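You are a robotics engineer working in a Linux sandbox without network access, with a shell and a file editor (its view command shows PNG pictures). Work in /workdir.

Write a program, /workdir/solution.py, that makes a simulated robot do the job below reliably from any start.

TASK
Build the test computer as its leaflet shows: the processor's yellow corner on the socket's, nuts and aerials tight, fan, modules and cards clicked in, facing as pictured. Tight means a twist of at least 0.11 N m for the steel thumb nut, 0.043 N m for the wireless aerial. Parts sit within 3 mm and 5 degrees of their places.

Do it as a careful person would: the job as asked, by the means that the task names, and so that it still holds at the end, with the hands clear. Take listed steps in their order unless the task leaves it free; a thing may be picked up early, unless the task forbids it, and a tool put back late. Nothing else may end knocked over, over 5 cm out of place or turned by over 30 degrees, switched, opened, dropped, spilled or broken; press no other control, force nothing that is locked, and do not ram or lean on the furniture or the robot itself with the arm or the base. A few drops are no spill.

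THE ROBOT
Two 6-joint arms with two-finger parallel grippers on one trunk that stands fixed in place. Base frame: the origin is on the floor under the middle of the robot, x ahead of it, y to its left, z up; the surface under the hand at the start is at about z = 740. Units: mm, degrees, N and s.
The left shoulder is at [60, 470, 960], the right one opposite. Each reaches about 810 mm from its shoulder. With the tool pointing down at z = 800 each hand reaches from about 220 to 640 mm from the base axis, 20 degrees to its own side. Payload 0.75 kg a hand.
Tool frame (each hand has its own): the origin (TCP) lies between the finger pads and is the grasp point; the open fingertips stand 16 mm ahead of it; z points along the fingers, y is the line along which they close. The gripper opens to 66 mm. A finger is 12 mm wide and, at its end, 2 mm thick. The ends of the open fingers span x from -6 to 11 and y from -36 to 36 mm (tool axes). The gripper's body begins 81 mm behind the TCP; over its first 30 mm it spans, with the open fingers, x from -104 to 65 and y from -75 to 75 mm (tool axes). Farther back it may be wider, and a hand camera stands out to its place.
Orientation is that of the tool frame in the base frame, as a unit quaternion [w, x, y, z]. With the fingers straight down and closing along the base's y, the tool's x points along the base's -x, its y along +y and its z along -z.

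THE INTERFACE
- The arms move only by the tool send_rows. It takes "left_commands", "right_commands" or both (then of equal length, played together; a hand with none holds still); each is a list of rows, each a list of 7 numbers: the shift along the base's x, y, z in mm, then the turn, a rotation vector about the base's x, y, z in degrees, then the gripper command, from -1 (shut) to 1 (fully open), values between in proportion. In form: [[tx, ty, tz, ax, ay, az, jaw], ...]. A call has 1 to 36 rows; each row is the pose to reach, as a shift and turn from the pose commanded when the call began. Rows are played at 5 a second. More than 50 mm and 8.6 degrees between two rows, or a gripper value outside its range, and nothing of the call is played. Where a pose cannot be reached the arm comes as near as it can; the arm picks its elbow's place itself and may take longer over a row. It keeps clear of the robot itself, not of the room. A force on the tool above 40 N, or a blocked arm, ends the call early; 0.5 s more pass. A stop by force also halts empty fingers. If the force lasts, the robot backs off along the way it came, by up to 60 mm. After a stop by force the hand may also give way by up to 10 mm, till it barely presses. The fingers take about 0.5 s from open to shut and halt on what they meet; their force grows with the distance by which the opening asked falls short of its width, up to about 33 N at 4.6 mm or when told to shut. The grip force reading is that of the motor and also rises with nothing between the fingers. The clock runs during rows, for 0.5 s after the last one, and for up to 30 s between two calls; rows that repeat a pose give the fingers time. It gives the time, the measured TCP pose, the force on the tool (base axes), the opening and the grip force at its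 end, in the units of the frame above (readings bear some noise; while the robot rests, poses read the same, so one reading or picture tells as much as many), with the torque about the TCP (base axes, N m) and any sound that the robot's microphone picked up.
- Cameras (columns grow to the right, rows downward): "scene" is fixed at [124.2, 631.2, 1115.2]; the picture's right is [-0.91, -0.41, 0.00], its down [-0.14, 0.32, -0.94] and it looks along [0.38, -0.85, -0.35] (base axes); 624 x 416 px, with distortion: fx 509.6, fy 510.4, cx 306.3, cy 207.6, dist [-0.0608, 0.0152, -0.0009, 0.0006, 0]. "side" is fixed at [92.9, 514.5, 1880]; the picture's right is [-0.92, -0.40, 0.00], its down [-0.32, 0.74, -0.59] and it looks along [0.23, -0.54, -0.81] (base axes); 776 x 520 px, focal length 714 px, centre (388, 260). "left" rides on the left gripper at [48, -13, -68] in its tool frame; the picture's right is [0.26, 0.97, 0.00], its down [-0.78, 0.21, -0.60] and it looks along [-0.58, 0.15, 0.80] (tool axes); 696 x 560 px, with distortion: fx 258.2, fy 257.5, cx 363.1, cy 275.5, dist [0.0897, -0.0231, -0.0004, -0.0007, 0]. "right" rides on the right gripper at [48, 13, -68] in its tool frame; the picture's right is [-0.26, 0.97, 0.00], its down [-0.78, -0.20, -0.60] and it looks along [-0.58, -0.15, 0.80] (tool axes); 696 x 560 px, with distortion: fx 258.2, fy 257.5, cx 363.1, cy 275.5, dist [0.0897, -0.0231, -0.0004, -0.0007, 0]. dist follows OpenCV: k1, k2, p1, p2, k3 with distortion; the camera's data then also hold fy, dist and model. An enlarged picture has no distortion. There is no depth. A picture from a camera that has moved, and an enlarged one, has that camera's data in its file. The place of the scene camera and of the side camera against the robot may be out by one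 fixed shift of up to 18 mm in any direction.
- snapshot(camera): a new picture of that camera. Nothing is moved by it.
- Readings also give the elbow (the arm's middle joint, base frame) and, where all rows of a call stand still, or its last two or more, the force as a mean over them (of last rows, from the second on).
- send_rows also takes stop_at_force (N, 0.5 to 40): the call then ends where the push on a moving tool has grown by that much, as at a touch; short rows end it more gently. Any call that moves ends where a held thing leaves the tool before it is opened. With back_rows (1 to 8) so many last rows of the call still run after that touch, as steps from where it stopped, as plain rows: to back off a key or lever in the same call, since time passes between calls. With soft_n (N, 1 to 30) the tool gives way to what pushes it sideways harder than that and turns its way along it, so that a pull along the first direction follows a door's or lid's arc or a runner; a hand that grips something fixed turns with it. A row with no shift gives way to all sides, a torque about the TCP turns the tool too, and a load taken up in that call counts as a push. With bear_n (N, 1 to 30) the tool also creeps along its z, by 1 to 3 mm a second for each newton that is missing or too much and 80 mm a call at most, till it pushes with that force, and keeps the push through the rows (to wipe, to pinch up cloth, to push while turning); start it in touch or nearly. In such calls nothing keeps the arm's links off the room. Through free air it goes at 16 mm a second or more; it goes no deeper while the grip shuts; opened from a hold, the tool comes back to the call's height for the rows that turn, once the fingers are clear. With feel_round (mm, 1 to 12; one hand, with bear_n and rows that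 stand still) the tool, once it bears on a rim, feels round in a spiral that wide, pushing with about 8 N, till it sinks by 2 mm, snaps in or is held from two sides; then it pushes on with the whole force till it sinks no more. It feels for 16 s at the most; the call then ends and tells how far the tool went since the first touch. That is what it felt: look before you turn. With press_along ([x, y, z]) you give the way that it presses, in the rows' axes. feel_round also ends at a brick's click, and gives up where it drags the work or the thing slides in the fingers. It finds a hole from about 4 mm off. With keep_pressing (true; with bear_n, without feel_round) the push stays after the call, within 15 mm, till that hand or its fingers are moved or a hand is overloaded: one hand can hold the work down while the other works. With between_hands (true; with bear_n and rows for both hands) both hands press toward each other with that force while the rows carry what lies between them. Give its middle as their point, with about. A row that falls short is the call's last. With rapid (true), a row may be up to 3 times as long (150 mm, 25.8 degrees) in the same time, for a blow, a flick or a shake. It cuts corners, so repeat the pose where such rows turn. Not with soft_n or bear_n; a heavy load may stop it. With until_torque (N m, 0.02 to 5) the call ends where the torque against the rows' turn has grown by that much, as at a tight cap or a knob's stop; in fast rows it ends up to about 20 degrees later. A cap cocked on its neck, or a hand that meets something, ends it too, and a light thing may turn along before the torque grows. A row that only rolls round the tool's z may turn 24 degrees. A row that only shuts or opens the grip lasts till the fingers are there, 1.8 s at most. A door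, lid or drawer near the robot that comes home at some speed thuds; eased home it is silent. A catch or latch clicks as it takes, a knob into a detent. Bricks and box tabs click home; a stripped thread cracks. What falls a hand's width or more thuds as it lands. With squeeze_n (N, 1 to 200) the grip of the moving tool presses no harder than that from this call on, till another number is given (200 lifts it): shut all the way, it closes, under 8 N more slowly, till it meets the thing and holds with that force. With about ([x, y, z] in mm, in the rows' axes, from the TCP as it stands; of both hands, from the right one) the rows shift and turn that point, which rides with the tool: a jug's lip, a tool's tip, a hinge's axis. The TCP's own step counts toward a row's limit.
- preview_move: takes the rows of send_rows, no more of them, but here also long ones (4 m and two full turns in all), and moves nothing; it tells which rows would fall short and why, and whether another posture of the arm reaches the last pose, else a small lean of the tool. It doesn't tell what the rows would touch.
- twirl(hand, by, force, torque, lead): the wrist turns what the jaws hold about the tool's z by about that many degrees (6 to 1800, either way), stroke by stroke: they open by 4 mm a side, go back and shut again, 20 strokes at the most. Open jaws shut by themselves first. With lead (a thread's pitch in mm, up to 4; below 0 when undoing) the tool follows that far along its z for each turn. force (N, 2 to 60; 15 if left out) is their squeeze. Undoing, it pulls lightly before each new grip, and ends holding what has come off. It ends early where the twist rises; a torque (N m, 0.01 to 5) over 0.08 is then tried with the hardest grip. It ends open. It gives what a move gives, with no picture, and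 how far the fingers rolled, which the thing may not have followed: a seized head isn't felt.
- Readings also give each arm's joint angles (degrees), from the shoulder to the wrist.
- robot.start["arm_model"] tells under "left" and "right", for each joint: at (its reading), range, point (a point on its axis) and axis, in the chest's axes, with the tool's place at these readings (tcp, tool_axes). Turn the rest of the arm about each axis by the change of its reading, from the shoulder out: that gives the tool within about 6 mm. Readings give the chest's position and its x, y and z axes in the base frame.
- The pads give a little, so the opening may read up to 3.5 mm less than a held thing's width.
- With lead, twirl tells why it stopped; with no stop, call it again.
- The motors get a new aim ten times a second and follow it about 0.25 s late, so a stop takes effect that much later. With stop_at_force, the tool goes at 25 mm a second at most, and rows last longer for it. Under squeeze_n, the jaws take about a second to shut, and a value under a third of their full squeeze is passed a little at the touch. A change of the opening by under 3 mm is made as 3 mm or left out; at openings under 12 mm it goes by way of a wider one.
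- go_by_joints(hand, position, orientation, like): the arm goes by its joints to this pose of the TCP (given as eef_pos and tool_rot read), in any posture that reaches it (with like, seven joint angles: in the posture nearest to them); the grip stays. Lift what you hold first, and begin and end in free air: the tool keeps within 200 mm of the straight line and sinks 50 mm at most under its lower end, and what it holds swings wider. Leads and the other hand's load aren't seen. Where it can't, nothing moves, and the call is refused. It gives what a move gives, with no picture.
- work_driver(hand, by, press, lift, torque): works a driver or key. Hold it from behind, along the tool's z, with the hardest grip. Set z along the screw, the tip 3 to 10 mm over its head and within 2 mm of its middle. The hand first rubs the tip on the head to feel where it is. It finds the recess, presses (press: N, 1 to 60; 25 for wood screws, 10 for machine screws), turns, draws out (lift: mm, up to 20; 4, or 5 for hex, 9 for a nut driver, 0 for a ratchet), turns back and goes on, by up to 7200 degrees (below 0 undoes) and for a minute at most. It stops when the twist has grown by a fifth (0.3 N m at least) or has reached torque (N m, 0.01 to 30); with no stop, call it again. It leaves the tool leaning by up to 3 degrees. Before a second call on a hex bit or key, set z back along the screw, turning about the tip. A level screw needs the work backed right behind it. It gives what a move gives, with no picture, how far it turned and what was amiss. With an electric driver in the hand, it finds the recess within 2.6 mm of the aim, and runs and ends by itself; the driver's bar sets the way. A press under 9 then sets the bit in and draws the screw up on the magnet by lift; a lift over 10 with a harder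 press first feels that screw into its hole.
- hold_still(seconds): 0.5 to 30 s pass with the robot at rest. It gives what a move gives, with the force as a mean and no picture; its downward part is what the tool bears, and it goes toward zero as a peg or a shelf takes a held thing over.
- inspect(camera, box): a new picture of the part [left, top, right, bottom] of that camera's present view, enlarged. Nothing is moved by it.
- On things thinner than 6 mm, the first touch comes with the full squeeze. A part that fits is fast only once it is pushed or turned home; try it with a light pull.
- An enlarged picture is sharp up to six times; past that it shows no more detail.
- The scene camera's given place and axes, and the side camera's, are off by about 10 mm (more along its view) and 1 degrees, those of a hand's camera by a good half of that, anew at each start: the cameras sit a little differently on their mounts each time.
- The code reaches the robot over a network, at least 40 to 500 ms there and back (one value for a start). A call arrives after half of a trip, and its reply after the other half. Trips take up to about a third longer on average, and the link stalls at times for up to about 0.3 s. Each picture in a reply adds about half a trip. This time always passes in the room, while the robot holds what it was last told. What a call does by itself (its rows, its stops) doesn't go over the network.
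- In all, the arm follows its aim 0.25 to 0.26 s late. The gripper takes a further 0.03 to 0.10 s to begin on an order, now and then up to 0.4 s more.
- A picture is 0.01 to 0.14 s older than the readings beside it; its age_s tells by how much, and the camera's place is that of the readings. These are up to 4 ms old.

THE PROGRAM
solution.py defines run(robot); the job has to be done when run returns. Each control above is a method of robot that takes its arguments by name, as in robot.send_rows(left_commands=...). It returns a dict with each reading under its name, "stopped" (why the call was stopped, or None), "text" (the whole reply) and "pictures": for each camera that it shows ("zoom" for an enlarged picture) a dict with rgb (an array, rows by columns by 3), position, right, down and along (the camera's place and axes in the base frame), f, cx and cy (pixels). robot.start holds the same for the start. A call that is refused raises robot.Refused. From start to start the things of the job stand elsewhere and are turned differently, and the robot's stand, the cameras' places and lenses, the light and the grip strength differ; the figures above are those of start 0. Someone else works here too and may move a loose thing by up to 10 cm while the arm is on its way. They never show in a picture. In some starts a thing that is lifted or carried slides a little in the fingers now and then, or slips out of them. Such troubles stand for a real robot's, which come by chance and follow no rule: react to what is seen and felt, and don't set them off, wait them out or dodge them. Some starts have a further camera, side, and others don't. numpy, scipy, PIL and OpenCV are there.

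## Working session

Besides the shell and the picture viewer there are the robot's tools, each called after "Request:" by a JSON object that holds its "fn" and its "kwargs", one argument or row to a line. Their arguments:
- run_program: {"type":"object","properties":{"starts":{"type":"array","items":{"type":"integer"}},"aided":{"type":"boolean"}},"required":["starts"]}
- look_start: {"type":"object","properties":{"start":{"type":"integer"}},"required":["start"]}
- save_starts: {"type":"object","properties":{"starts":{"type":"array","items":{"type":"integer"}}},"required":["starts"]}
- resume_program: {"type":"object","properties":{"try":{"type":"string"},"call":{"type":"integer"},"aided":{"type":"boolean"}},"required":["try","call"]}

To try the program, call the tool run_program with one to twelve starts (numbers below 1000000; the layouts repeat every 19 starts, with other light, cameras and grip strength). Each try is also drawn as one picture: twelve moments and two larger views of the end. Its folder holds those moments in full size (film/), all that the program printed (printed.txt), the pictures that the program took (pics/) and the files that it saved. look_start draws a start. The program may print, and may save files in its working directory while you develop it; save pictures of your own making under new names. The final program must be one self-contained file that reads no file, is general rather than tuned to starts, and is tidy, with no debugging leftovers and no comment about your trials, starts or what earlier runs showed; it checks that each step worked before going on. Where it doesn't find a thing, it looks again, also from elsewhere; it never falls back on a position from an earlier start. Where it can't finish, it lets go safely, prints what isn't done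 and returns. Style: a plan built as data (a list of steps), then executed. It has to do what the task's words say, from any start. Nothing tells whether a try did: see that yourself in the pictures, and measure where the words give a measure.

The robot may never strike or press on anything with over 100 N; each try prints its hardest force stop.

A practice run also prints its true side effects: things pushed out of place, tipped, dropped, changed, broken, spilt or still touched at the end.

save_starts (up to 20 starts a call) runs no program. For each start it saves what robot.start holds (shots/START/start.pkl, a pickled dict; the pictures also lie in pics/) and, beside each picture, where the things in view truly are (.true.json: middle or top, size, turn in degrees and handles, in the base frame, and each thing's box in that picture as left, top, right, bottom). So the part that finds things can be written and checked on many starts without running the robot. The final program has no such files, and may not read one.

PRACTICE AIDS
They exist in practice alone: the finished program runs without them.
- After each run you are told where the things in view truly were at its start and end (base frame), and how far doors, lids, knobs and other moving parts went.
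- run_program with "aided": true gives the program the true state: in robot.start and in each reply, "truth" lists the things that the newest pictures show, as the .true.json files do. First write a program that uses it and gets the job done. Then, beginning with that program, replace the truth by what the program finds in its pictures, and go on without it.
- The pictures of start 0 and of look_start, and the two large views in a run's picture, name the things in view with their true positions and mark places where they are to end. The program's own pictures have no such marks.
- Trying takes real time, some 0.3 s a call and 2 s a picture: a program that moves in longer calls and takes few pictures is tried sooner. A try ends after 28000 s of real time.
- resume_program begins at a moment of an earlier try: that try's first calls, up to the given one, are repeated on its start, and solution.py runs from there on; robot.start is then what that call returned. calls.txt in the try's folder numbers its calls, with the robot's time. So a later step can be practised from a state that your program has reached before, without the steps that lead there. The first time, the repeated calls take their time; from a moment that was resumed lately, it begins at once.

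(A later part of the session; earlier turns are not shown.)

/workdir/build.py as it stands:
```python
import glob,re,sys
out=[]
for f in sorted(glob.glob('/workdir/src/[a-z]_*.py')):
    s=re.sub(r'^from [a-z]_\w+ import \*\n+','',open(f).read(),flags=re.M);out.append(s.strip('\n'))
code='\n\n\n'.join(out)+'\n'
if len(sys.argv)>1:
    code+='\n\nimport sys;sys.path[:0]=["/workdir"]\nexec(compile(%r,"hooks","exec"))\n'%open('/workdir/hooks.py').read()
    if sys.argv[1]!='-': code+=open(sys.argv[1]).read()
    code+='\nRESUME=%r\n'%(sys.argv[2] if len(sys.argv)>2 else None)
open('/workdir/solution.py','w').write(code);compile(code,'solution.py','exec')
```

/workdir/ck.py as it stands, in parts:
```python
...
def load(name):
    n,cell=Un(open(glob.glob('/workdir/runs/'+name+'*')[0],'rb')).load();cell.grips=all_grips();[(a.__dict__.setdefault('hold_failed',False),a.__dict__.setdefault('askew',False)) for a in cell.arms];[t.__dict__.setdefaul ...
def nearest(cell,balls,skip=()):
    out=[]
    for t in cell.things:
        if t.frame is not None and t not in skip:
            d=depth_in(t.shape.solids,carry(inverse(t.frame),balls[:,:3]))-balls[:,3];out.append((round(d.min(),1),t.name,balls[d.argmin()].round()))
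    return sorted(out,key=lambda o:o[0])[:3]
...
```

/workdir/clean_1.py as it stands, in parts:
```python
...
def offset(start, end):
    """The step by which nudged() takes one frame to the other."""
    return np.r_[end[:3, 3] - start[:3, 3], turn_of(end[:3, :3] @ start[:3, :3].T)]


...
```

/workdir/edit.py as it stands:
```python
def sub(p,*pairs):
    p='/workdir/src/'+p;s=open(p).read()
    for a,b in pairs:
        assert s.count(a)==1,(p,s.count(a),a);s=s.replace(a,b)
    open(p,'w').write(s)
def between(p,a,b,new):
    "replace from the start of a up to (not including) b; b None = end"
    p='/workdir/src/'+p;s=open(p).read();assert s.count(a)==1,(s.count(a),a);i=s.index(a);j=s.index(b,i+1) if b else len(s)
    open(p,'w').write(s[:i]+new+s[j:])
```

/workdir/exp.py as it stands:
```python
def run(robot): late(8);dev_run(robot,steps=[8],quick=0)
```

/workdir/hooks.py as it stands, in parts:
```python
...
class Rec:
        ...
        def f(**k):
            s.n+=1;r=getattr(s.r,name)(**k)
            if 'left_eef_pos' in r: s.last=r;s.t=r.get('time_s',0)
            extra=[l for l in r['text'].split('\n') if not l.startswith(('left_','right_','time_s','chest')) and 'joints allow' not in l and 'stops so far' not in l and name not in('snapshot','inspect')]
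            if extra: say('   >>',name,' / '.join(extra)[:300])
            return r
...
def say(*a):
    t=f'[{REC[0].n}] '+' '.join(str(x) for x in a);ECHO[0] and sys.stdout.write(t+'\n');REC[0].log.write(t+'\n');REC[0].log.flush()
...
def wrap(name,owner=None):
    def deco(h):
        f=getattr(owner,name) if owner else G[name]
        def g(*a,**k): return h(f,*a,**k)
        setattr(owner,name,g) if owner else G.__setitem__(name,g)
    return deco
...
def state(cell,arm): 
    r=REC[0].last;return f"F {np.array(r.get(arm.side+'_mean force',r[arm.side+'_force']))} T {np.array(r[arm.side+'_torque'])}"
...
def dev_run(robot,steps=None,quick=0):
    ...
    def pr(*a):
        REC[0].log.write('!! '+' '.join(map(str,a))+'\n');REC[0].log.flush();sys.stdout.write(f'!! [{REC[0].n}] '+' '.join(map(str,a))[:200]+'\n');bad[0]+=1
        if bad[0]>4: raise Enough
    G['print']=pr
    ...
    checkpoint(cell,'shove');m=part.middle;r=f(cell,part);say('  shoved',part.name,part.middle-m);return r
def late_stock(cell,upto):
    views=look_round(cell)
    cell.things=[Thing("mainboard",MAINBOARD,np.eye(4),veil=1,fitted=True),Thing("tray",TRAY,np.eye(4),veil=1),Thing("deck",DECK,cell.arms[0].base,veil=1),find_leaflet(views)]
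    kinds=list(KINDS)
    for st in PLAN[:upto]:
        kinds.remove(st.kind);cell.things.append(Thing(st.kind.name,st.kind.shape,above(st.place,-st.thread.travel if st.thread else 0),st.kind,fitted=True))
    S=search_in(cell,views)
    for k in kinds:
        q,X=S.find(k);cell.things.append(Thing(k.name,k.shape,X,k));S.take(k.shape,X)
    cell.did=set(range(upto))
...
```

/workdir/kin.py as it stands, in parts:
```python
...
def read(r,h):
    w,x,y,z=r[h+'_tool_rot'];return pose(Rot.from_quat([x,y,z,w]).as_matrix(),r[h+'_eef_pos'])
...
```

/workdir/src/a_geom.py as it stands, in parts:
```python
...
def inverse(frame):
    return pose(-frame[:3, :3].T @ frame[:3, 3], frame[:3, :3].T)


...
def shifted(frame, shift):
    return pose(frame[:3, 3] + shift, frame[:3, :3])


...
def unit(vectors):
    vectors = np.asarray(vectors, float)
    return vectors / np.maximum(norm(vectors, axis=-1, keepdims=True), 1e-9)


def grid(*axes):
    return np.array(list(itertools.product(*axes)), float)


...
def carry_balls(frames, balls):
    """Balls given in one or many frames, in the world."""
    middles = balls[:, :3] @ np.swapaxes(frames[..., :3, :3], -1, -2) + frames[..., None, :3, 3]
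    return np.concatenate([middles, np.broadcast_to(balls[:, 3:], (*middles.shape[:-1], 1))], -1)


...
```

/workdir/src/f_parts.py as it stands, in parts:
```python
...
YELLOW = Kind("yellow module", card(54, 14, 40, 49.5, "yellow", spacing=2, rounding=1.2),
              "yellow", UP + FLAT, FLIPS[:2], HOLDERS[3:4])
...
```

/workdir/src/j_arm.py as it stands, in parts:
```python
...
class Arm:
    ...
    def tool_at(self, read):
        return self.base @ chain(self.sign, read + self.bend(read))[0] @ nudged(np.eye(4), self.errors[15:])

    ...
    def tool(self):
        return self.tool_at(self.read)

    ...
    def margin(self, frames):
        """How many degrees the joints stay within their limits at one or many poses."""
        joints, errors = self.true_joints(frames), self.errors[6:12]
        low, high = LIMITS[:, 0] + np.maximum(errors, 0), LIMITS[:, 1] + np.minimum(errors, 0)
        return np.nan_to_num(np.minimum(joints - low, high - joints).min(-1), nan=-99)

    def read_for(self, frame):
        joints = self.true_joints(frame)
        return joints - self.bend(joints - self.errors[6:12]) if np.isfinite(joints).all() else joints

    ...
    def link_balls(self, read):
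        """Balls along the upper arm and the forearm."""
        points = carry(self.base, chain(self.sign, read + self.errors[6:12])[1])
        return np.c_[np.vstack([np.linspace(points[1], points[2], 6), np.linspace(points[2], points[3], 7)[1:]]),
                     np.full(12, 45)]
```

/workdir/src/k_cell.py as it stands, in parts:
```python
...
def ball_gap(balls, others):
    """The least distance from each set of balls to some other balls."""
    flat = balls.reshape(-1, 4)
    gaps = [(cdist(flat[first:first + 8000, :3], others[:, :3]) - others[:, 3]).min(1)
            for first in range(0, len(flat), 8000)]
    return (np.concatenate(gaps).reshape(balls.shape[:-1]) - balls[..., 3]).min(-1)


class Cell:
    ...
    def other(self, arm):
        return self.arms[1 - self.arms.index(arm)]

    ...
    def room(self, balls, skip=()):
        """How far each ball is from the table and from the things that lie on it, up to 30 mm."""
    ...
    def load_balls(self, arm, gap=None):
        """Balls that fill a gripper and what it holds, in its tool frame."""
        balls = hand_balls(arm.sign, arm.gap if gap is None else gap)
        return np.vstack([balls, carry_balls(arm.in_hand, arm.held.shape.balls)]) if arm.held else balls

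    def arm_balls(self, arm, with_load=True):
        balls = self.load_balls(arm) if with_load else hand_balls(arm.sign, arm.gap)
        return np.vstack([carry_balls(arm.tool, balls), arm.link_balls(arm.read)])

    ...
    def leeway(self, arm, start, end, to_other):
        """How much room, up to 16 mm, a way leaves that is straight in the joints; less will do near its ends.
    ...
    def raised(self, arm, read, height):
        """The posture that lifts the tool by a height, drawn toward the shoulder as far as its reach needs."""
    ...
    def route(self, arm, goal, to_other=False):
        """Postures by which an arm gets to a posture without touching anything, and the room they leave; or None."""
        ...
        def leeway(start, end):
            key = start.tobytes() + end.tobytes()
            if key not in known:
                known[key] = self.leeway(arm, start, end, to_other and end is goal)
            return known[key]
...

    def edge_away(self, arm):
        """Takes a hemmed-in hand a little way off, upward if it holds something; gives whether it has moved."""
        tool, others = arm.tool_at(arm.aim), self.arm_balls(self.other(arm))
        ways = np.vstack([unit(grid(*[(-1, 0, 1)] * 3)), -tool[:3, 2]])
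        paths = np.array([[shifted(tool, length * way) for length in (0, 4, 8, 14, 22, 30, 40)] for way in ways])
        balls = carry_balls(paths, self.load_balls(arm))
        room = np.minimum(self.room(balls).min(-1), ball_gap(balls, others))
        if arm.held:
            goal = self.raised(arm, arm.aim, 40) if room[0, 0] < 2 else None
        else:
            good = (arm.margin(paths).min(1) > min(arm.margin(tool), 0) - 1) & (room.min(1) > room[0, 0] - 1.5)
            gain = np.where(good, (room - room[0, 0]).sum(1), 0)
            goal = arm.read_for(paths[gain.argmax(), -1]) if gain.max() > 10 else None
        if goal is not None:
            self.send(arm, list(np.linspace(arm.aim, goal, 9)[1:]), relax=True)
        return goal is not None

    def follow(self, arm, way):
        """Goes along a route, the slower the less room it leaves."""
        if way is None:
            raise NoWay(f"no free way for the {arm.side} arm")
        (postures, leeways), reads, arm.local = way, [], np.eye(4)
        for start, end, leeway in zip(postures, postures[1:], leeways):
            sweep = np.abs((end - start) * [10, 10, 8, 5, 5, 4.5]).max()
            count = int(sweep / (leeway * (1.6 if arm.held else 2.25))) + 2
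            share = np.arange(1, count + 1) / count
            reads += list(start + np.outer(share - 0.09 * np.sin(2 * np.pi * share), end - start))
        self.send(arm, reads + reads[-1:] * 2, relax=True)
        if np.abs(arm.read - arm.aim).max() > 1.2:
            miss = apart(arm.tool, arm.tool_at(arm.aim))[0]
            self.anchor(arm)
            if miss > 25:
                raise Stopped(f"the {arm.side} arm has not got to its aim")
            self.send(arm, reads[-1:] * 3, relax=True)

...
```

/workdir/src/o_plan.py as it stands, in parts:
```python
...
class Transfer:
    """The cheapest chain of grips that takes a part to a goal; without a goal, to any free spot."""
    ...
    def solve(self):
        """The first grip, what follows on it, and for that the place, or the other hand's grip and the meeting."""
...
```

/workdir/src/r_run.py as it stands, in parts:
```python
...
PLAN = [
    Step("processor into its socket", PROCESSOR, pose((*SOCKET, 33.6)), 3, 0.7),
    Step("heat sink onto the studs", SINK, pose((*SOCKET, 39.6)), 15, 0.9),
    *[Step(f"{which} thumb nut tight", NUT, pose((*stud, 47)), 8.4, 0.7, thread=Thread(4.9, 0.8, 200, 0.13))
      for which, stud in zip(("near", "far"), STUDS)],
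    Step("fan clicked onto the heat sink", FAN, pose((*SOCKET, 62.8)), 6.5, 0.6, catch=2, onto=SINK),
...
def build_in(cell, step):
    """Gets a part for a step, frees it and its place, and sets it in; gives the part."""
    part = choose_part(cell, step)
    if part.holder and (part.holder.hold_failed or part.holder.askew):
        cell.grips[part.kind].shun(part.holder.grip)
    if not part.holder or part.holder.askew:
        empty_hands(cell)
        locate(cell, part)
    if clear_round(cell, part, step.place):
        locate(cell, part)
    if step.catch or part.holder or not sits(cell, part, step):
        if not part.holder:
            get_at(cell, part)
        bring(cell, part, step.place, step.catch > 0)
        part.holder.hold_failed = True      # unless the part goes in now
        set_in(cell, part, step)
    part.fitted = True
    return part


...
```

```bash
cd /workdir && ./py - <<'E'
s=open('hooks.py').read()
s=s.replace("def late_stock(cell,upto):\n","def late_stock(cell,upto):\n    cell.robot.start['pictures']={sd:cell.robot.snapshot(camera=sd)['pictures'][sd] for sd in('left','right')}\n")
open('hooks.py','w').write(s)
E
./py build.py exp.py
```

```text
(no output)
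```

Request:
{"fn": "resume_program", "kwargs": {
  "try": "048_start70",
  "call": 2136
}}

```text
start 70: the program ran to its end; ended at 4451 s after 110 calls; force stops 0; side effects: none; picture: runs/050_start70/film.png
truly, at the start (base frame, mm): processor middle [420.0, 130.0, 765.0], turned -90.0 degrees; copper heat sink middle [423.0, 282.0, 766.0], turned 155.0 degrees; steel thumb nut middle [623.0, 170.0, 760.0], turned 177.0 degrees; steel thumb nut middle [652.0, 333.0, 748.0], turned 85.0 degrees; cooler fan middle [354.0, 6.0, 755.0], turned -100.0 degrees; red memory stick middle [595.0, -255.0, 773.0], turned -90.0 degrees; red memory stick middle [595.0, -300.0, 773.0], turned -90.0 degrees; yellow power module middle [387.0, -386.0, 759.0], turned -174.0 degrees; orange drive module middle [550.0, -365.0, 778.0], turned -90.0 degrees; graphics card middle [475.0, -322.0, 787.0], turned -90.0 degrees; blue sound card middle [415.0, -322.0, 780.0], turned -90.0 degrees; wireless aerial middle [640.0, 250.0, 803.0], turned -90.0 degrees; wireless aerial middle [585.0, 195.0, 803.0], turned -90.0 degrees; test bench mainboard middle [540.0, -70.0, 774.0], turned -90.0 degrees; computer parts board middle [525.0, -70.0, 751.0], turned -90.0 degrees
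truly, at the end (base frame, mm): copper heat sink middle [566.0, -32.0, 794.0], turned -86.0 degrees; steel thumb nut middle [507.0, -35.0, 794.0], turned 32.0 degrees; steel thumb nut middle [626.0, -27.0, 794.0], turned 70.0 degrees; cooler fan middle [566.0, -32.0, 810.0], turned -87.0 degrees; red memory stick middle [561.0, 37.0, 790.0], turned 94.0 degrees; red memory stick middle [571.0, -99.0, 790.0], turned -86.0 degrees; yellow power module middle [513.0, -461.0, 747.0], turned 95.0 degrees; orange drive module middle [535.0, -154.0, 795.0], turned -86.0 degrees; graphics card middle [476.0, -322.0, 787.0], turned -90.0 degrees; blue sound card middle [416.0, -322.0, 780.0], turned -90.0 degrees; wireless aerial middle [639.0, 251.0, 803.0], turned -90.0 degrees; wireless aerial middle [510.0, 179.0, 803.0], turned -138.0 degrees
!! [89] yellow module clicked in: no free way for the right arm
!! [89] yellow module clicked in: no free way for the right arm
!! [89] yellow module clicked in: no free way for the right arm
!! [89] yellow module clicked in: no free way for the right arm
!! [89] yellow module clicked in: no free way for the right arm
stock 114 8:FAILED calls 110 sim 4451 MB 576
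```

```bash
cd /workdir; tail -32 runs/050_start70/log.txt | cut -c1-260; ls runs/050_start70
```

```text
[70] STEP 8 yellow module clicked in sim 4330s
[76]   find yellow module 0.59 [-168.47 -303.43   19.  ] tilt 89.8 moved 0.6 2 twins [0.59 0.54]
[76]   plan yellow module right hand over 0.5s inf
[84]   land 4 calls [-0.34  0.13  0.22 -0.15 -0.05  0.17]
[86]   shut right gap 52.9 force 33.0
[86]   take yellow module right tilt 21 open 66 sup 0.64 refit [-0.2  -0.13 -0.56  0.73  0.09  0.09] gap 52.9/54.0 miss [ 0.82  0.29  0.88  0.25 -0.09 -0.01]
[89]   measure yellow module sup 0.55 gap 52.9 change [-0.28 -0.23 -0.16  0.68  1.16 -0.12] doubt [0.7]
[89]   plan yellow module right hand over 0.7s inf
!! yellow module clicked in: no free way for the right arm
[89]   plan yellow module right hand over 0.7s inf
!! yellow module clicked in: no free way for the right arm
[89]   plan yellow module right hand over 0.7s inf
!! yellow module clicked in: no free way for the right arm
[89]   plan yellow module right hand over 0.7s inf
!! yellow module clicked in: no free way for the right arm
[89]   plan yellow module right hand over 0.6s inf
!! yellow module clicked in: no free way for the right arm
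[90]   plan yellow module right put down 0.3s inf
[95]   measure yellow module sup 0.52 gap 52.9 change [-0.34  0.89  0.93  0.24  0.07  0.32] doubt [0.7]
[99]     press 3 0N [-1.6  0.2 -0.9]
[100]     press 3 0N [ 0.4  0.2 -1.5]
[101]     press 3 2N [ 1.1  0.4 -1.3]
calls.txt
ck_0070_stock.pkl
ck_0089_failed8.pkl
dbg
film
film.png
log.txt
moves.txt
pics
printed.txt
solution.py
```

```bash
cd /workdir && cat > t_.py <<'E'
from ck import *
cell=load('050_start70/ck_0089')
part=[t for t in cell.things if t.kind is YELLOW][0]
for sb in (0,1,3,8):
    cell.setbacks=sb
    arm,g,act,tg=Transfer(cell,part,PLAN[8].place,True).solve()
    print(sb,arm.side,act,tg[2][:3,3].round(),tg[1])
    giver=part.holder;tool=tg[2]@inverse(giver.in_hand);goal=giver.read_for(tool)
    print(' tool',tool[:3,3].round(),tool[:3,2].round(2),'goal',goal.round(),'margin',giver.margin(tool),'now',giver.read.round(),giver.tool[:3,3].round())
    o=cell.other(giver);print(' other',o.read.round(),o.tool[:3,3].round())
    print(' route',cell.route(giver,goal) is not None)
    b=carry_balls(tool,cell.load_balls(giver));print(' room',cell.room(b).min(),ball_gap(b,cell.arm_balls(o)),ball_gap(giver.link_balls(goal),cell.arm_balls(o)))
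    for up,dn in ((0,0),(40,40),(90,90),(160,160)):
        way=[giver.aim]+[cell.raised(giver,giver.aim,up)]*(up>0)+[cell.raised(giver,goal,dn)]*(dn>0)+[goal]
        print('  ',up,[round(float(cell.leeway(giver,a,b,False)),1) for a,b in zip(way,way[1:])],[giver.tool_at(w)[:3,3].round() for w in way])
E
./py t_.py
```

```text
0 right hand over [-145.  113.   94.] 40.0
 tool [-118.   94.   86.] [ 0.38  0.81 -0.44] goal [ 47.  40. 101. 143.  30. -49.] margin 16.316510416556543 now [   3.   20.  124.   35.   41. -119.] [-167. -294.   54.]
 other [  5. -32. 118.   0.  85.   5.] [-212.  540.  329.]
 route False
 room 22.60557838045765 433.34620026169114 537.2570823256373
   0 [0.0] [array([-169., -293.,   53.]), array([-118.,   94.,   86.])]
   40 [0.0, 0.0, 16.0] [array([-169., -293.,   53.]), array([-169., -293.,   93.]), array([-118.,   94.,  126.]), array([-118.,   94.,   86.])]
   90 [0.0, 16.0, 16.0] [array([-169., -293.,   53.]), array([-169., -293.,  143.]), array([-118.,   94.,  176.]), array([-118.,   94.,   86.])]
   160 [0.0, 16.0, 16.0] [array([-169., -293.,   53.]), array([-169., -293.,  213.]), array([-118.,   94.,  246.]), array([-118.,   94.,   86.])]
1 right hand over [-146.  162.  124.] 40.0
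 tool [-114.  155.  116.] [ 0.    0.9  -0.44] goal [45. 49. 75. 90. 42. -8.] margin 19.662350278022032 now [   3.   20.  124.   35.   41. -119.] [-167. -294.   54.]
 other [  5. -32. 118.   0.  85.   5.] [-212.  540.  329.]
 route False
 room 30.0 370.35481795432594 493.51671063283516
   0 [0.0] [array([-169., -293.,   53.]), array([-114.,  155.,  116.])]
   40 [0.0, 0.0, 16.0] [array([-169., -293.,   53.]), array([-169., -293.,   93.]), array([-114.,  155.,  156.]), array([-114.,  155.,  116.])]
   90 [0.0, 16.0, 16.0] [array([-169., -293.,   53.]), array([-169., -293.,  143.]), array([-114.,  155.,  206.]), array([-114.,  155.,  116.])]
   160 [0.0, 16.0, 16.0] [array([-169., -293.,   53.]), array([-169., -293.,  213.]), array([-114.,  155.,  276.]), array([-114.,  155.,  116.])]
3 right hand over [-146.   42.  124.] 40.0
 tool [-114.   35.  116.] [ 0.    0.9  -0.44] goal [ 33.  38.  97.  93.  51. -24.] margin 30.00418803849491 now [   3.   20.  124.   35.   41. -119.] [-167. -294.   54.]
 other [  5. -32. 118.   0.  85.   5.] [-212.  540.  329.]
 route False
 room 30.0 476.53192534237695 605.030527489968
   0 [0.0] [array([-169., -293.,   53.]), array([-114.,   35.,  116.])]
   40 [0.0, 0.0, 16.0] [array([-169., -293.,   53.]), array([-169., -293.,   93.]), array([-114.,   35.,  156.]), array([-114.,   35.,  116.])]
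   90 [0.0, 16.0, 16.0] [array([-169., -293.,   53.]), array([-169., -293.,  143.]), array([-114.,   35.,  206.]), array([-114.,   35.,  116.])]
   160 [0.0, 16.0, 16.0] [array([-169., -293.,   53.]), array([-169., -293.,  213.]), array([-114.,   35.,  276.]), array([-114.,   35.,  116.])]
8 right hand over [-145.  113.   94.] 40.0
 tool [-118.   94.   86.] [ 0.38  0.81 -0.44] goal [ 47.  40. 101. 143.  30. -49.] margin 16.316510416556543 now [   3.   20.  124.   35.   41. -119.] [-167. -294.   54.]
 other [  5. -32. 118.   0.  85.   5.] [-212.  540.  329.]
 route False
 room 22.60557838045765 433.34620026169114 537.2570823256373
   0 [0.0] [array([-169., -293.,   53.]), array([-118.,   94.,   86.])]
   40 [0.0, 0.0, 16.0] [array([-169., -293.,   53.]), array([-169., -293.,   93.]), array([-118.,   94.,  126.]), array([-118.,   94.,   86.])]
   90 [0.0, 16.0, 16.0] [array([-169., -293.,   53.]), array([-169., -293.,  143.]), array([-118.,   94.,  176.]), array([-118.,   94.,   86.])]
   160 [0.0, 16.0, 16.0] [array([-169., -293.,   53.]), array([-169., -293.,  213.]), array([-118.,   94.,  246.]), array([-118.,   94.,   86.])]
```

```bash
cd /workdir && cat > t_.py <<'E'
from ck import *
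cell=load('050_start70/ck_0089');arm=cell.arms[1]
for h in (0,5,10,20,30,40,60,90):
    r=cell.raised(arm,arm.aim,90);q=arm.aim+(r-arm.aim)*h/90
    print(h,nearest(cell,carry_balls(arm.tool_at(q),cell.load_balls(arm)),[arm.held])[0],nearest(cell,carry_balls(shifted(arm.tool_at(arm.aim),[0,0,h]),cell.load_balls(arm)),[arm.held])[0])
import itertools
L=[l.split() for l in open('runs/048_start61/calls.txt') if l[0].isdigit()]
s=''.join({'send_rows':'s','snapshot':'P','inspect':'i','go_by_joints':'G'}[l[3]] for l in L)
for i in range(0,len(s),140): print(i+1,L[i][1],s[i:i+140])
E
./py t_.py; head -5 runs/048_start61/calls.txt
```

```text
0 (np.float64(4.4), 'sound card', array([-142., -285.,   44.,    4.])) (np.float64(4.4), 'sound card', array([-142., -285.,   44.,    4.]))
5 (np.float64(4.0), 'sound card', array([-141., -285.,   49.,    4.])) (np.float64(4.4), 'sound card', array([-142., -285.,   49.,    4.]))
10 (np.float64(3.6), 'sound card', array([-140., -285.,   54.,    4.])) (np.float64(4.4), 'sound card', array([-142., -285.,   54.,    4.]))
20 (np.float64(3.0), 'sound card', array([-139., -284.,   57.,    4.])) (np.float64(4.4), 'sound card', array([-142., -285.,   64.,    4.]))
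30 (np.float64(2.9), 'sound card', array([-139., -284.,   67.,    4.])) (np.float64(4.7), 'sound card', array([-142., -285.,   67.,    4.]))
40 (np.float64(5.6), 'sound card', array([-144., -283.,   72.,    4.])) (np.float64(7.8), 'sound card', array([-147., -285.,   72.,    4.]))
60 (np.float64(23.5), 'sound card', array([-144., -284.,   92.,    4.])) (np.float64(24.1), 'sound card', array([-147., -285.,   92.,    4.]))
90 (np.float64(53.1), 'sound card', array([-147., -285.,  122.,    4.])) (np.float64(53.1), 'sound card', array([-147., -285.,  122.,    4.]))
1 0.8 GGsssPsPsPsPsPsPsPsPsPsPsPsPsPsPssPsPsPsPsPsPsPsGsPsPsPsGsPsPsPsPssPisPiisPisPsPsPsPsPsPsPsPssPsPsPsPsPsPsPsPsPisPisPissPsPsPsPsPsPsPsPssPsP
141 301.1 sPsPsPsPsPsPsPisPisPisPisPisPisPisPisPisPisPisPisPisPiissssPisssssssPissPiPissssssssPiPissPiPisPisPisssPsssssssPssGssPPisssssssssssssssPPiss
281 598.5 PPisPisPisPisssPisssssssssssssssPissPisssssssssPisPisPisssPisssssssssssssssssssssssPisssPiPisssssssssssssssssssPiPiPiPisPiPisssssssPiPisPiPi
421 854.4 PiPisssssssssPiPissPiPisssPssssssssssssssPssssssssssPssssssssssssssPssssssPssssssPssssssssssssssPssssssPssssssssssPssssssssssGssPssGssPisPis
561 1196.1 PiisPissPisPisPiissPisPisPisPissPissPiisPiisPisPissPisPissPissPisPissssPisssssssssssPisPiisPiissPissPiisPiisPiisssPsPsPsPsPsPsPsPssPsPsPsPsP
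701 1606.0 sPsPsPsPisPisPisPissPsPsPsPsPsPsPsPssPsPsPsPsPsPsPsPsPisPisPissssPisssssssPisssPiPissssssssPiPissPiPisssPssssssssssssPssssssssssssPssssssssP
841 1916.7 ssssssssssssssssPssssssssssssPssssPssssssssssssssssssssPssssssssssssPssssssssssssPssssssssPssssPssssPssssssssssssPssssssssPssssssssssssPssss
981 2190.4 PssssssssssssssssssssPssssssssPssssssssPssssssssssssssssPssssssssssssPssssssssssGssPssssssssssGssPssssssssssGssPssssssssssssssGssPssssPsssss
1121 2427.8 sssssGssPssGssPssssPssssssssPssssssssssGssPssssssssssssPssssssGssPssssssssssssPssssssssPssssssssssssPssssssssssssssssssssssGssPsssssssssssss
1261 2664.3 sssPssGssPssssPssssssssssssPssGssssPssssssssssssPssssssssssssssGssPssGssPisPisPissPisssssssPisssPPiPiPissssssssssssssssssssPiPisPisPisssGsPs
1401 2901.8 ssssssssssPsssssPPiPPiPissssssssPsssPPisssssssssssssssPiPisPisPisPisPissssPissssssPiPisPisssssssssPisPissPisssssssssssPisPissPssssssssPisPis
1541 3200.9 sPsssssssPsssPPPssssssssPPsssPPiPPissssssssssssssssPiPisPisPissssPisssssssPisssPiPissssssssssPiPiPiPisPiPiPiPisssssssssssssssssssPiPisPisPis
1681 3436.9 ssPisssssssssssPiPisssPiPiPiPiPissssssssssssssssPissssssPiPiPissssssssPissssPiPissssssssssssPiPisPiPisssssssssssssssssssPiPisPisPisssPisssss
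1821 3663.5 sPssssPiPiPissssssssssssPPssssPPissssssssssssssPiPisPisPisssPisssssssPisssPiiPissssssssssPiPiisPisPissssPisssssssPissGssPiPiPiPissssssssssss
1961 3917.8 ssssssssPiPiPiPissPiPisPiPisPiisPiisPisPiisPisPissssPisssssssssssPisssPiPisssssssssssssssssssssPiPiPiPissPiPisPiPisPisPiisPissPisPiisPiisPis
2101 4174.0 sPisssPiisssssssssssPissssPiiPiiPiissssssssPissssPiPissssssssssssssssssssssssPiPiPiPisPiPisssssssssssssssPiPissPiPissssPssssssssssPssssssPss
2241 4439.3 ssssssssPsssGsssPssGssPiisPiisPiisssPisssssssssssssssssssssssPssPPissssPPissPiiPisssPssssssssssPssssssPssssssPsssGsssPssGssPisssss
1 0.8 s go_by_joints
2 1.7 s go_by_joints
3 7.4 s send_rows
4 11.4 s send_rows
5 16.1 s send_rows
```

View /workdir/runs/048_start61/film.png

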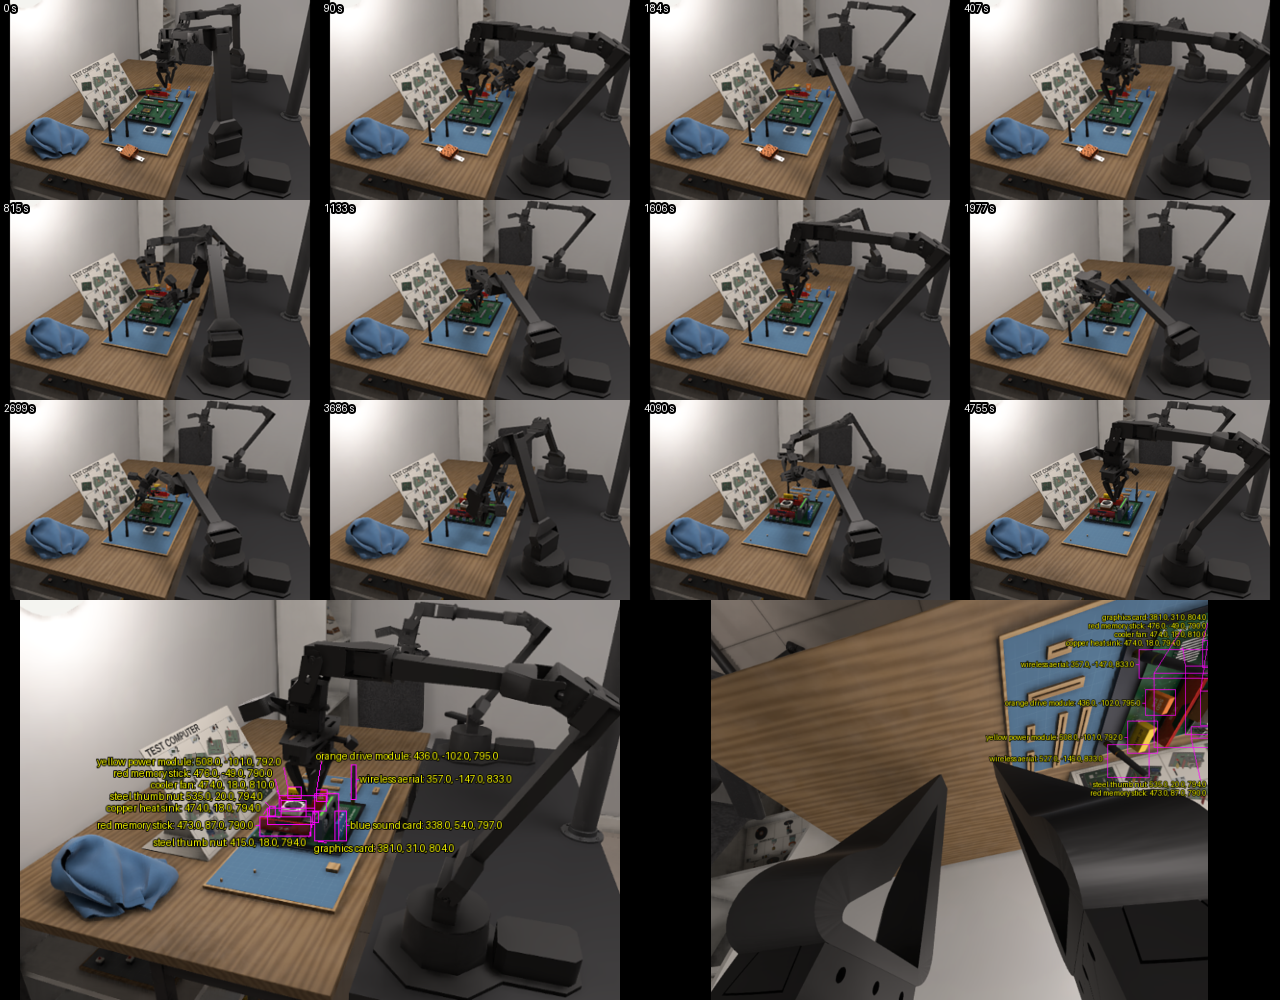

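```bash
cd /workdir && cat > e1.py <<'E'
from edit import *
between('k_cell.py','    def edge_away(self, arm):','    def follow(self, arm, way):','''    def edge_away(self, arm):
        """Takes a hemmed-in hand a little way off, upward if it holds something; gives whether it has moved."""
        tool, others = arm.tool_at(arm.aim), self.arm_balls(self.other(arm))
        ways = np.vstack([unit(grid(*[(-1, 0, 1)] * 3)), -tool[:3, 2]])
        paths = np.array([[shifted(tool, length * way) for length in (0, 4, 8, 14, 22, 30, 40)] for way in ways])
        balls = carry_balls(paths, self.load_balls(arm))
        room = np.minimum(self.room(balls).min(-1), ball_gap(balls, others))
        good = (arm.margin(paths).min(1) > min(arm.margin(tool), 0) - 1) & (room.min(1) > room[0, 0] - 1.5)
        gain = np.where(good & ((ways[:, 2] > 0.5) | (not arm.held)), (room - room[0, 0]).sum(1), 0)
        if arm.held and room[0, 0] < 2:
            reads = list(np.linspace(arm.aim, self.raised(arm, arm.aim, 40), 9)[1:])
        elif gain.max() > 10:
            reads = [arm.read_for(frame) for frame in between(tool, paths[gain.argmax(), -1], 8)]
        else:
            return False
        self.send(arm, reads, relax=True)
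        return True

''')
sub('r_run.py',('''    """Gets a part for a step, frees it and its place, and sets it in; gives the part."""
''','''    """Gets a part for a step, frees it and its place, and sets it in; gives the part.

    A part that is in hand is put down and taken anew if it is askew, or after several setbacks.
    """
'''),('''    if not part.holder or part.holder.askew:
''','''    if not part.holder or part.holder.askew or cell.setbacks % 4 == 3:
'''))
E
./py e1.py; cat > t_.py <<'E'
from ck import *
cell=load('050_start70/ck_0089');arm=cell.arms[1]
def send(arm,reads,**k): print('send',[arm.tool_at(r)[:3,3].round() for r in reads]);arm.aim=arm.read=reads[-1]
cell.send=send
part=arm.held;_,g,act,tg=Transfer(cell,part,PLAN[8].place,True).solve()
print(cell.edge_away(arm),cell.route(arm,arm.read_for(tg[2]@inverse(arm.in_hand))))
E
./py t_.py; echo 'def run(robot): late(8);dev_run(robot,quick=0)' > exp.py; ./py build.py exp.py
```

```text
send [array([-172., -296.,   56.]), array([-175., -299.,   59.]), array([-177., -302.,   62.]), array([-180., -305.,   65.]), array([-183., -308.,   68.]), array([-186., -311.,   71.]), array([-189., -313.,   73.]), array([-192., -316.,   76.])]
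True ([array([  -1.33,   13.17,  128.63,   33.16,   44.26, -120.8 ]), array([  -1.34,    6.9 ,  126.89,   29.63,   51.29, -115.57]), array([ 47.46,  40.13, 101.38, 142.81,  30.33, -48.63])], [np.float64(16.0), np.float64(16.0)])
```

Request:
{"fn": "resume_program", "kwargs": {
  "try": "048_start70",
  "call": 2136
}}

```text
start 70: the program crashed; ended at 4229 s after 16 calls; force stops 0; side effects: none; picture: runs/051_start70/film.png
truly, at the start (base frame, mm): processor middle [420.0, 130.0, 765.0], turned -90.0 degrees; copper heat sink middle [423.0, 282.0, 766.0], turned 155.0 degrees; steel thumb nut middle [623.0, 170.0, 760.0], turned 177.0 degrees; steel thumb nut middle [652.0, 333.0, 748.0], turned 85.0 degrees; cooler fan middle [354.0, 6.0, 755.0], turned -100.0 degrees; red memory stick middle [595.0, -255.0, 773.0], turned -90.0 degrees; red memory stick middle [595.0, -300.0, 773.0], turned -90.0 degrees; yellow power module middle [387.0, -386.0, 759.0], turned -174.0 degrees; orange drive module middle [550.0, -365.0, 778.0], turned -90.0 degrees; graphics card middle [475.0, -322.0, 787.0], turned -90.0 degrees; blue sound card middle [415.0, -322.0, 780.0], turned -90.0 degrees; wireless aerial middle [640.0, 250.0, 803.0], turned -90.0 degrees; wireless aerial middle [585.0, 195.0, 803.0], turned -90.0 degrees; test bench mainboard middle [540.0, -70.0, 774.0], turned -90.0 degrees; computer parts board middle [525.0, -70.0, 751.0], turned -90.0 degrees
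truly, at the end (base frame, mm): copper heat sink middle [566.0, -32.0, 794.0], turned -86.0 degrees; steel thumb nut middle [507.0, -35.0, 794.0], turned 32.0 degrees; steel thumb nut middle [626.0, -27.0, 794.0], turned 70.0 degrees; cooler fan middle [566.0, -32.0, 810.0], turned -87.0 degrees; red memory stick middle [561.0, 37.0, 790.0], turned 94.0 degrees; red memory stick middle [571.0, -99.0, 790.0], turned -86.0 degrees; yellow power module middle [388.0, -386.0, 759.0], turned -173.0 degrees; orange drive module middle [535.0, -154.0, 795.0], turned -86.0 degrees; graphics card middle [476.0, -322.0, 787.0], turned -90.0 degrees; blue sound card middle [416.0, -322.0, 780.0], turned -90.0 degrees; wireless aerial middle [639.0, 251.0, 803.0], turned -90.0 degrees; wireless aerial middle [510.0, 179.0, 803.0], turned -138.0 degrees; test bench mainboard middle [533.0, -71.0, 774.0], turned -86.0 degrees; computer parts board middle [525.0, -70.0, 751.0], turned -90.0 degrees
Traceback (most recent call last):
  File "solution.py", line 2912, in run
    def run(robot): late(8);dev_run(robot,quick=0)
                            ~~~~~~~^^^^^^^^^^^^^^^
  File "hooks", line 153, in dev_run
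  File "hooks", line 38, in begin
  File "hooks", line 181, in <lambda>
  File "hooks", line 172, in late_stock
  File "solution.py", line 1715, in look_round
    find_mainboard(cell, arm)
    ~~~~~~~~~~~~~~^^^^^^^^^^^
  File "solution.py", line 1667, in find_mainboard
    raise Setback(f"the {arm.side} hand does not see the mainboard")
<run_path>.Setback: the left hand does not see the mainboard
```

```bash
cd /workdir && ls runs | tail -6 && sed -n '/def edge_away/,/def follow/p' src/k_cell.py && sed -n '/^def build_in/,/^def carry_out/p' src/r_run.py && tail -18 hooks.py && cat runs/051_start70/log.txt | cut -c1-200; ls runs/051_start70/pics
```

```text
048_start61
048_start70
048_start72
049_start70
050_start70
051_start70
    def edge_away(self, arm):
        """Takes a hemmed-in hand a little way off, upward if it holds something; gives whether it has moved."""
        tool, others = arm.tool_at(arm.aim), self.arm_balls(self.other(arm))
        ways = np.vstack([unit(grid(*[(-1, 0, 1)] * 3)), -tool[:3, 2]])
        paths = np.array([[shifted(tool, length * way) for length in (0, 4, 8, 14, 22, 30, 40)] for way in ways])
        balls = carry_balls(paths, self.load_balls(arm))
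        room = np.minimum(self.room(balls).min(-1), ball_gap(balls, others))
        good = (arm.margin(paths).min(1) > min(arm.margin(tool), 0) - 1) & (room.min(1) > room[0, 0] - 1.5)
        gain = np.where(good & ((ways[:, 2] > 0.5) | (not arm.held)), (room - room[0, 0]).sum(1), 0)
        if arm.held and room[0, 0] < 2:
            reads = list(np.linspace(arm.aim, self.raised(arm, arm.aim, 40), 9)[1:])
        elif gain.max() > 10:
            reads = [arm.read_for(frame) for frame in between(tool, paths[gain.argmax(), -1], 8)]
        else:
            return False
        self.send(arm, reads, relax=True)
        return True

    def follow(self, arm, way):
def build_in(cell, step):
    """Gets a part for a step, frees it and its place, and sets it in; gives the part.

    A part that is in hand is put down and taken anew if it is askew, or after several setbacks.
    """
    part = choose_part(cell, step)
    if part.holder and (part.holder.hold_failed or part.holder.askew):
        cell.grips[part.kind].shun(part.holder.grip)
    if not part.holder or part.holder.askew or cell.setbacks % 4 == 3:
        empty_hands(cell)
        locate(cell, part)
    if clear_round(cell, part, step.place):
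        locate(cell, part)
    if step.catch or part.holder or not sits(cell, part, step):
        if not part.holder:
            get_at(cell, part)
        bring(cell, part, step.place, step.catch > 0)
        part.holder.hold_failed = True      # unless the part goes in now
        set_in(cell, part, step)
    part.fitted = True
    return part


def carry_out(cell, step):
    checkpoint(cell,'shove');m=part.middle;r=f(cell,part);say('  shoved',part.name,part.middle-m);return r
def late_stock(cell,upto):
    cell.robot.start['pictures']={sd:cell.robot.snapshot(camera=sd)['pictures'][sd] for sd in('left','right')}
    views=look_round(cell)
    cell.things=[Thing("mainboard",MAINBOARD,np.eye(4),veil=1,fitted=True),Thing("tray",TRAY,np.eye(4),veil=1),Thing("deck",DECK,cell.arms[0].base,veil=1),find_leaflet(views)]
    kinds=list(KINDS)
    for st in PLAN[:upto]:
        kinds.remove(st.kind);cell.things.append(Thing(st.kind.name,st.kind.shape,above(st.place,-st.thread.travel if st.thread else 0),st.kind,fitted=True))
    S=search_in(cell,views)
    for k in kinds:
        q,X=S.find(k);cell.things.append(Thing(k.name,k.shape,X,k));S.take(k.shape,X)
    cell.did=set(range(upto))
def late(upto): G['take_stock']=lambda cell: late_stock(cell,upto)
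@wrap('come_near')
def _(f,cell,arm,poses):
    try: return f(cell,arm,poses)
    except NoWay:
        say('  no way',arm.side,[(p[:3,3].round(),float(arm.margin(p).round(1))) for p in poses]);checkpoint(cell,'noway');raise
2216_zoom.json
2216_zoom.png
2219_left.json
2219_left.png
2220_right.json
2220_right.png
2224_left.json
2224_left.png
2226_left.json
2226_left.png
2228_left.json
2228_left.png
2230_left.json
2230_left.png
2232_left.json
2232_left.png
```

```bash
cd /workdir && cat > t_.py <<'E'
from ck import *
import json
ims=[np.array(Image.open(f'runs/051_start70/pics/{n}_left.png').convert('RGB')) for n in (2219,2224,2226,2228,2230,2232)]
Image.fromarray(np.vstack([np.hstack([cv2.resize(i,(420,338)) for i in ims[k:k+3]]) for k in (0,3)])).save('/tmp/a.png')
E
./py t_.py
```

```text
(no output)
```

View /tmp/a.png

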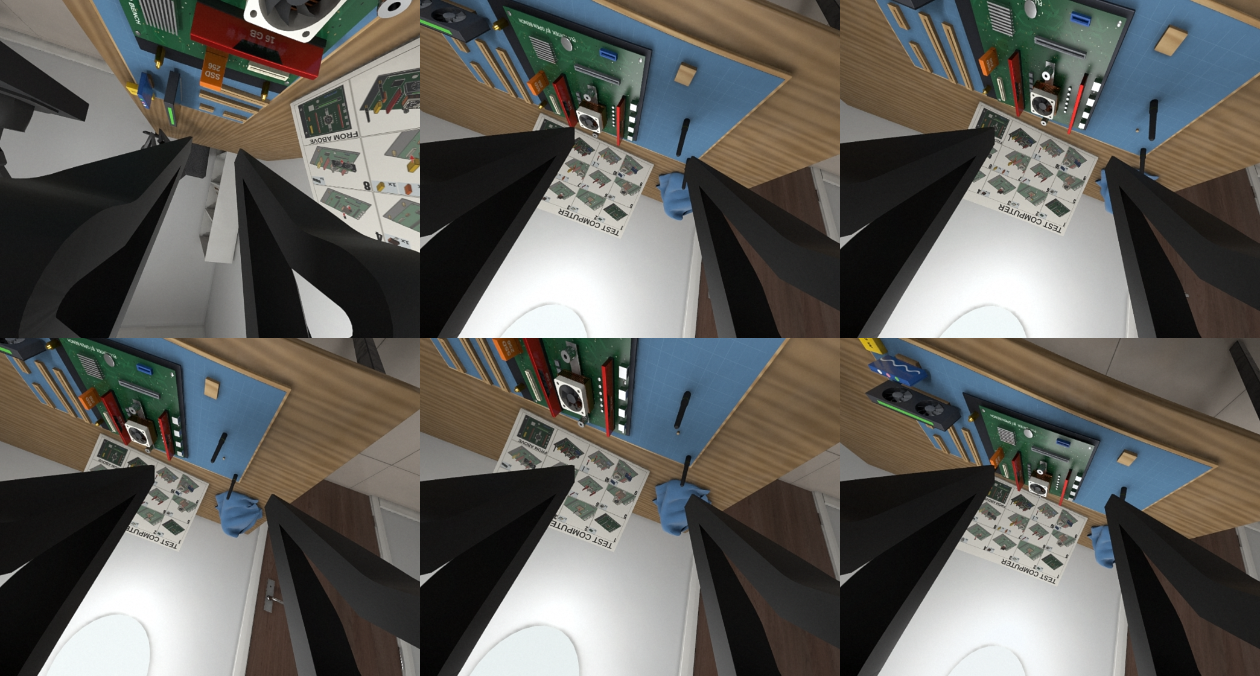

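```bash
cd /workdir && cat >> hooks.py <<'E'
@wrap('send',Cell)
def _(f,cell,arm,reads,*a,**k):
    if 'until_torque' not in k: return f(cell,arm,reads,*a,**k)
    try: return f(cell,arm,reads,*a,**k)
    finally: say('  stroke end',state(cell,arm),f'gap {arm.gap:.1f}',offset(arm.tool_at(reads[-1]),arm.tool))
E
sed -i 's/if bad\[0\]>4: raise Enough/if bad[0]>11: raise Enough/' hooks.py
echo 'def run(robot): dev_run(robot,quick=0)' > exp.py; ./py build.py exp.py
```

```text
(no output)
```

Request:
{"fn": "run_program", "kwargs": {
  "starts": [61,70]
}}

```text
start 61: the program ran to its end; ended at 3268 s after 1595 calls; force stops 1, the hardest at 43 N; side effects: none; picture: runs/052_start61/film.png
truly, at the start (base frame, mm): processor middle [320.0, 180.0, 765.0], turned -90.0 degrees; copper heat sink middle [426.0, 359.0, 761.0], turned 73.0 degrees; steel thumb nut middle [238.0, 145.0, 747.0], turned -95.0 degrees; steel thumb nut middle [564.0, 230.0, 759.0], turned 84.0 degrees; cooler fan middle [400.0, 180.0, 759.0], turned -90.0 degrees; red memory stick middle [495.0, -205.0, 773.0], turned -90.0 degrees; red memory stick middle [495.0, -232.0, 761.0], turned 90.0 degrees; yellow power module middle [541.0, -377.0, 756.0], turned -90.0 degrees; orange drive module middle [450.0, -315.0, 778.0], turned -90.0 degrees; graphics card middle [569.0, -261.0, 770.0], turned -166.0 degrees; blue sound card middle [315.0, -272.0, 780.0], turned -90.0 degrees; wireless aerial middle [540.0, 300.0, 803.0], turned -90.0 degrees; wireless aerial middle [485.0, 245.0, 803.0], turned -90.0 degrees; test bench mainboard middle [440.0, -20.0, 774.0], turned -90.0 degrees; computer parts board middle [425.0, -20.0, 751.0], turned -90.0 degrees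; test computer leaflet middle [710.0, 8.0, 873.0], turned -91.0 degrees
truly, at the end (base frame, mm): processor middle [476.0, 14.0, 776.0], turned -90.0 degrees; copper heat sink middle [475.0, 14.0, 794.0], turned -91.0 degrees; steel thumb nut middle [416.0, 15.0, 794.0], turned -126.0 degrees; steel thumb nut middle [536.0, 14.0, 794.0], turned 18.0 degrees; cooler fan middle [475.0, 14.0, 810.0], turned 89.0 degrees; red memory stick middle [476.0, 83.0, 790.0], turned 90.0 degrees; red memory stick middle [475.0, -53.0, 790.0], turned 89.0 degrees; yellow power module middle [506.0, -106.0, 792.0], turned 89.0 degrees; orange drive module middle [435.0, -105.0, 795.0], turned -90.0 degrees; graphics card middle [382.0, 29.0, 804.0], turned -91.0 degrees; blue sound card middle [340.0, 54.0, 797.0], turned -90.0 degrees; wireless aerial middle [353.0, -148.0, 833.0], turned -176.0 degrees; wireless aerial middle [523.0, -150.0, 833.0], turned -34.0 degrees
!! [397] far thumb nut tight: the thumb nut is not where it was
!! [1093] right memory stick clicked in: the left arm was stopped in row 4 (left hand): the force on the tool passed its limit at 43 N (the readings are from after the stop); the commanded pose is now the measu
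stock 218 0:70 1:68 2:330 3:727 4:70 5:124 6:543 7:62 8:128 9:103 10:69 11:208 12:194 calls 1595 sim 3268 MB 840

start 70: the program ran to its end; ended at 10911 s after 5980 calls; force stops 0; side effects: none; picture: runs/052_start70/film.png
truly, at the start (base frame, mm): processor middle [420.0, 130.0, 765.0], turned -90.0 degrees; copper heat sink middle [423.0, 282.0, 766.0], turned 155.0 degrees; steel thumb nut middle [623.0, 170.0, 760.0], turned 177.0 degrees; steel thumb nut middle [652.0, 333.0, 748.0], turned 85.0 degrees; cooler fan middle [354.0, 6.0, 755.0], turned -100.0 degrees; red memory stick middle [595.0, -255.0, 773.0], turned -90.0 degrees; red memory stick middle [595.0, -300.0, 773.0], turned -90.0 degrees; yellow power module middle [387.0, -386.0, 759.0], turned -174.0 degrees; orange drive module middle [550.0, -365.0, 778.0], turned -90.0 degrees; graphics card middle [475.0, -322.0, 787.0], turned -90.0 degrees; blue sound card middle [415.0, -322.0, 780.0], turned -90.0 degrees; wireless aerial middle [640.0, 250.0, 803.0], turned -90.0 degrees; wireless aerial middle [585.0, 195.0, 803.0], turned -90.0 degrees; test bench mainboard middle [540.0, -70.0, 774.0], turned -90.0 degrees; computer parts board middle [525.0, -70.0, 751.0], turned -90.0 degrees
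truly, at the end (base frame, mm): processor middle [576.0, -41.0, 776.0], turned -94.0 degrees; copper heat sink middle [574.0, -41.0, 794.0], turned -94.0 degrees; steel thumb nut middle [635.0, -44.0, 794.0], turned -88.0 degrees; steel thumb nut middle [515.0, -36.0, 794.0], turned 21.0 degrees; cooler fan middle [574.0, -41.0, 810.0], turned -94.0 degrees; red memory stick middle [580.0, 27.0, 790.0], turned 86.0 degrees; red memory stick middle [570.0, -108.0, 790.0], turned -94.0 degrees; yellow power module middle [600.0, -162.0, 792.0], turned 86.0 degrees; orange drive module middle [527.0, -157.0, 795.0], turned -94.0 degrees; graphics card middle [482.0, -22.0, 804.0], turned 86.0 degrees; blue sound card middle [442.0, 6.0, 797.0], turned -94.0 degrees; wireless aerial middle [444.0, -196.0, 833.0], turned -115.0 degrees; wireless aerial middle [613.0, -207.0, 833.0], turned 77.0 degrees
!! [105] processor into its socket: the right hand did not get hold of the processor
!! [2758] far thumb nut tight: the thumb nut does not get tight
!! [5181] far thumb nut tight: the thumb nut does not get tight
!! [5181] far thumb nut tight: there is no room to turn the thumb nut
!! [5181] far thumb nut tight: there is no room to turn the thumb nut
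!! [5181] far thumb nut tight: there is no room to turn the thumb nut
!! [5181] far thumb nut tight: there is no room to turn the thumb nut
!! [5181] far thumb nut tight: there is no room to turn the thumb nut
!! [5181] far thumb nut tight: there is no room to turn the thumb nut
!! [5181] far thumb nut tight: there is no room to turn the thumb nut
!! [5181] far thumb nut tight: there is no room to turn the thumb nut
!! [5181] far thumb nut tight: there is no room to turn the thumb nut
!! [5181] far thumb nut tight: there is no room to turn the thumb nut
!! [5249] fan clicked onto the heat sink: the fan has shifted in the right hand
stock 178 0:198 1:124 2:506 3:FAILED 4:225 5:136 6:78 7:53 8:324 9:116 10:88 11:322 12:241 calls 5980 sim 10911 MB 664
```

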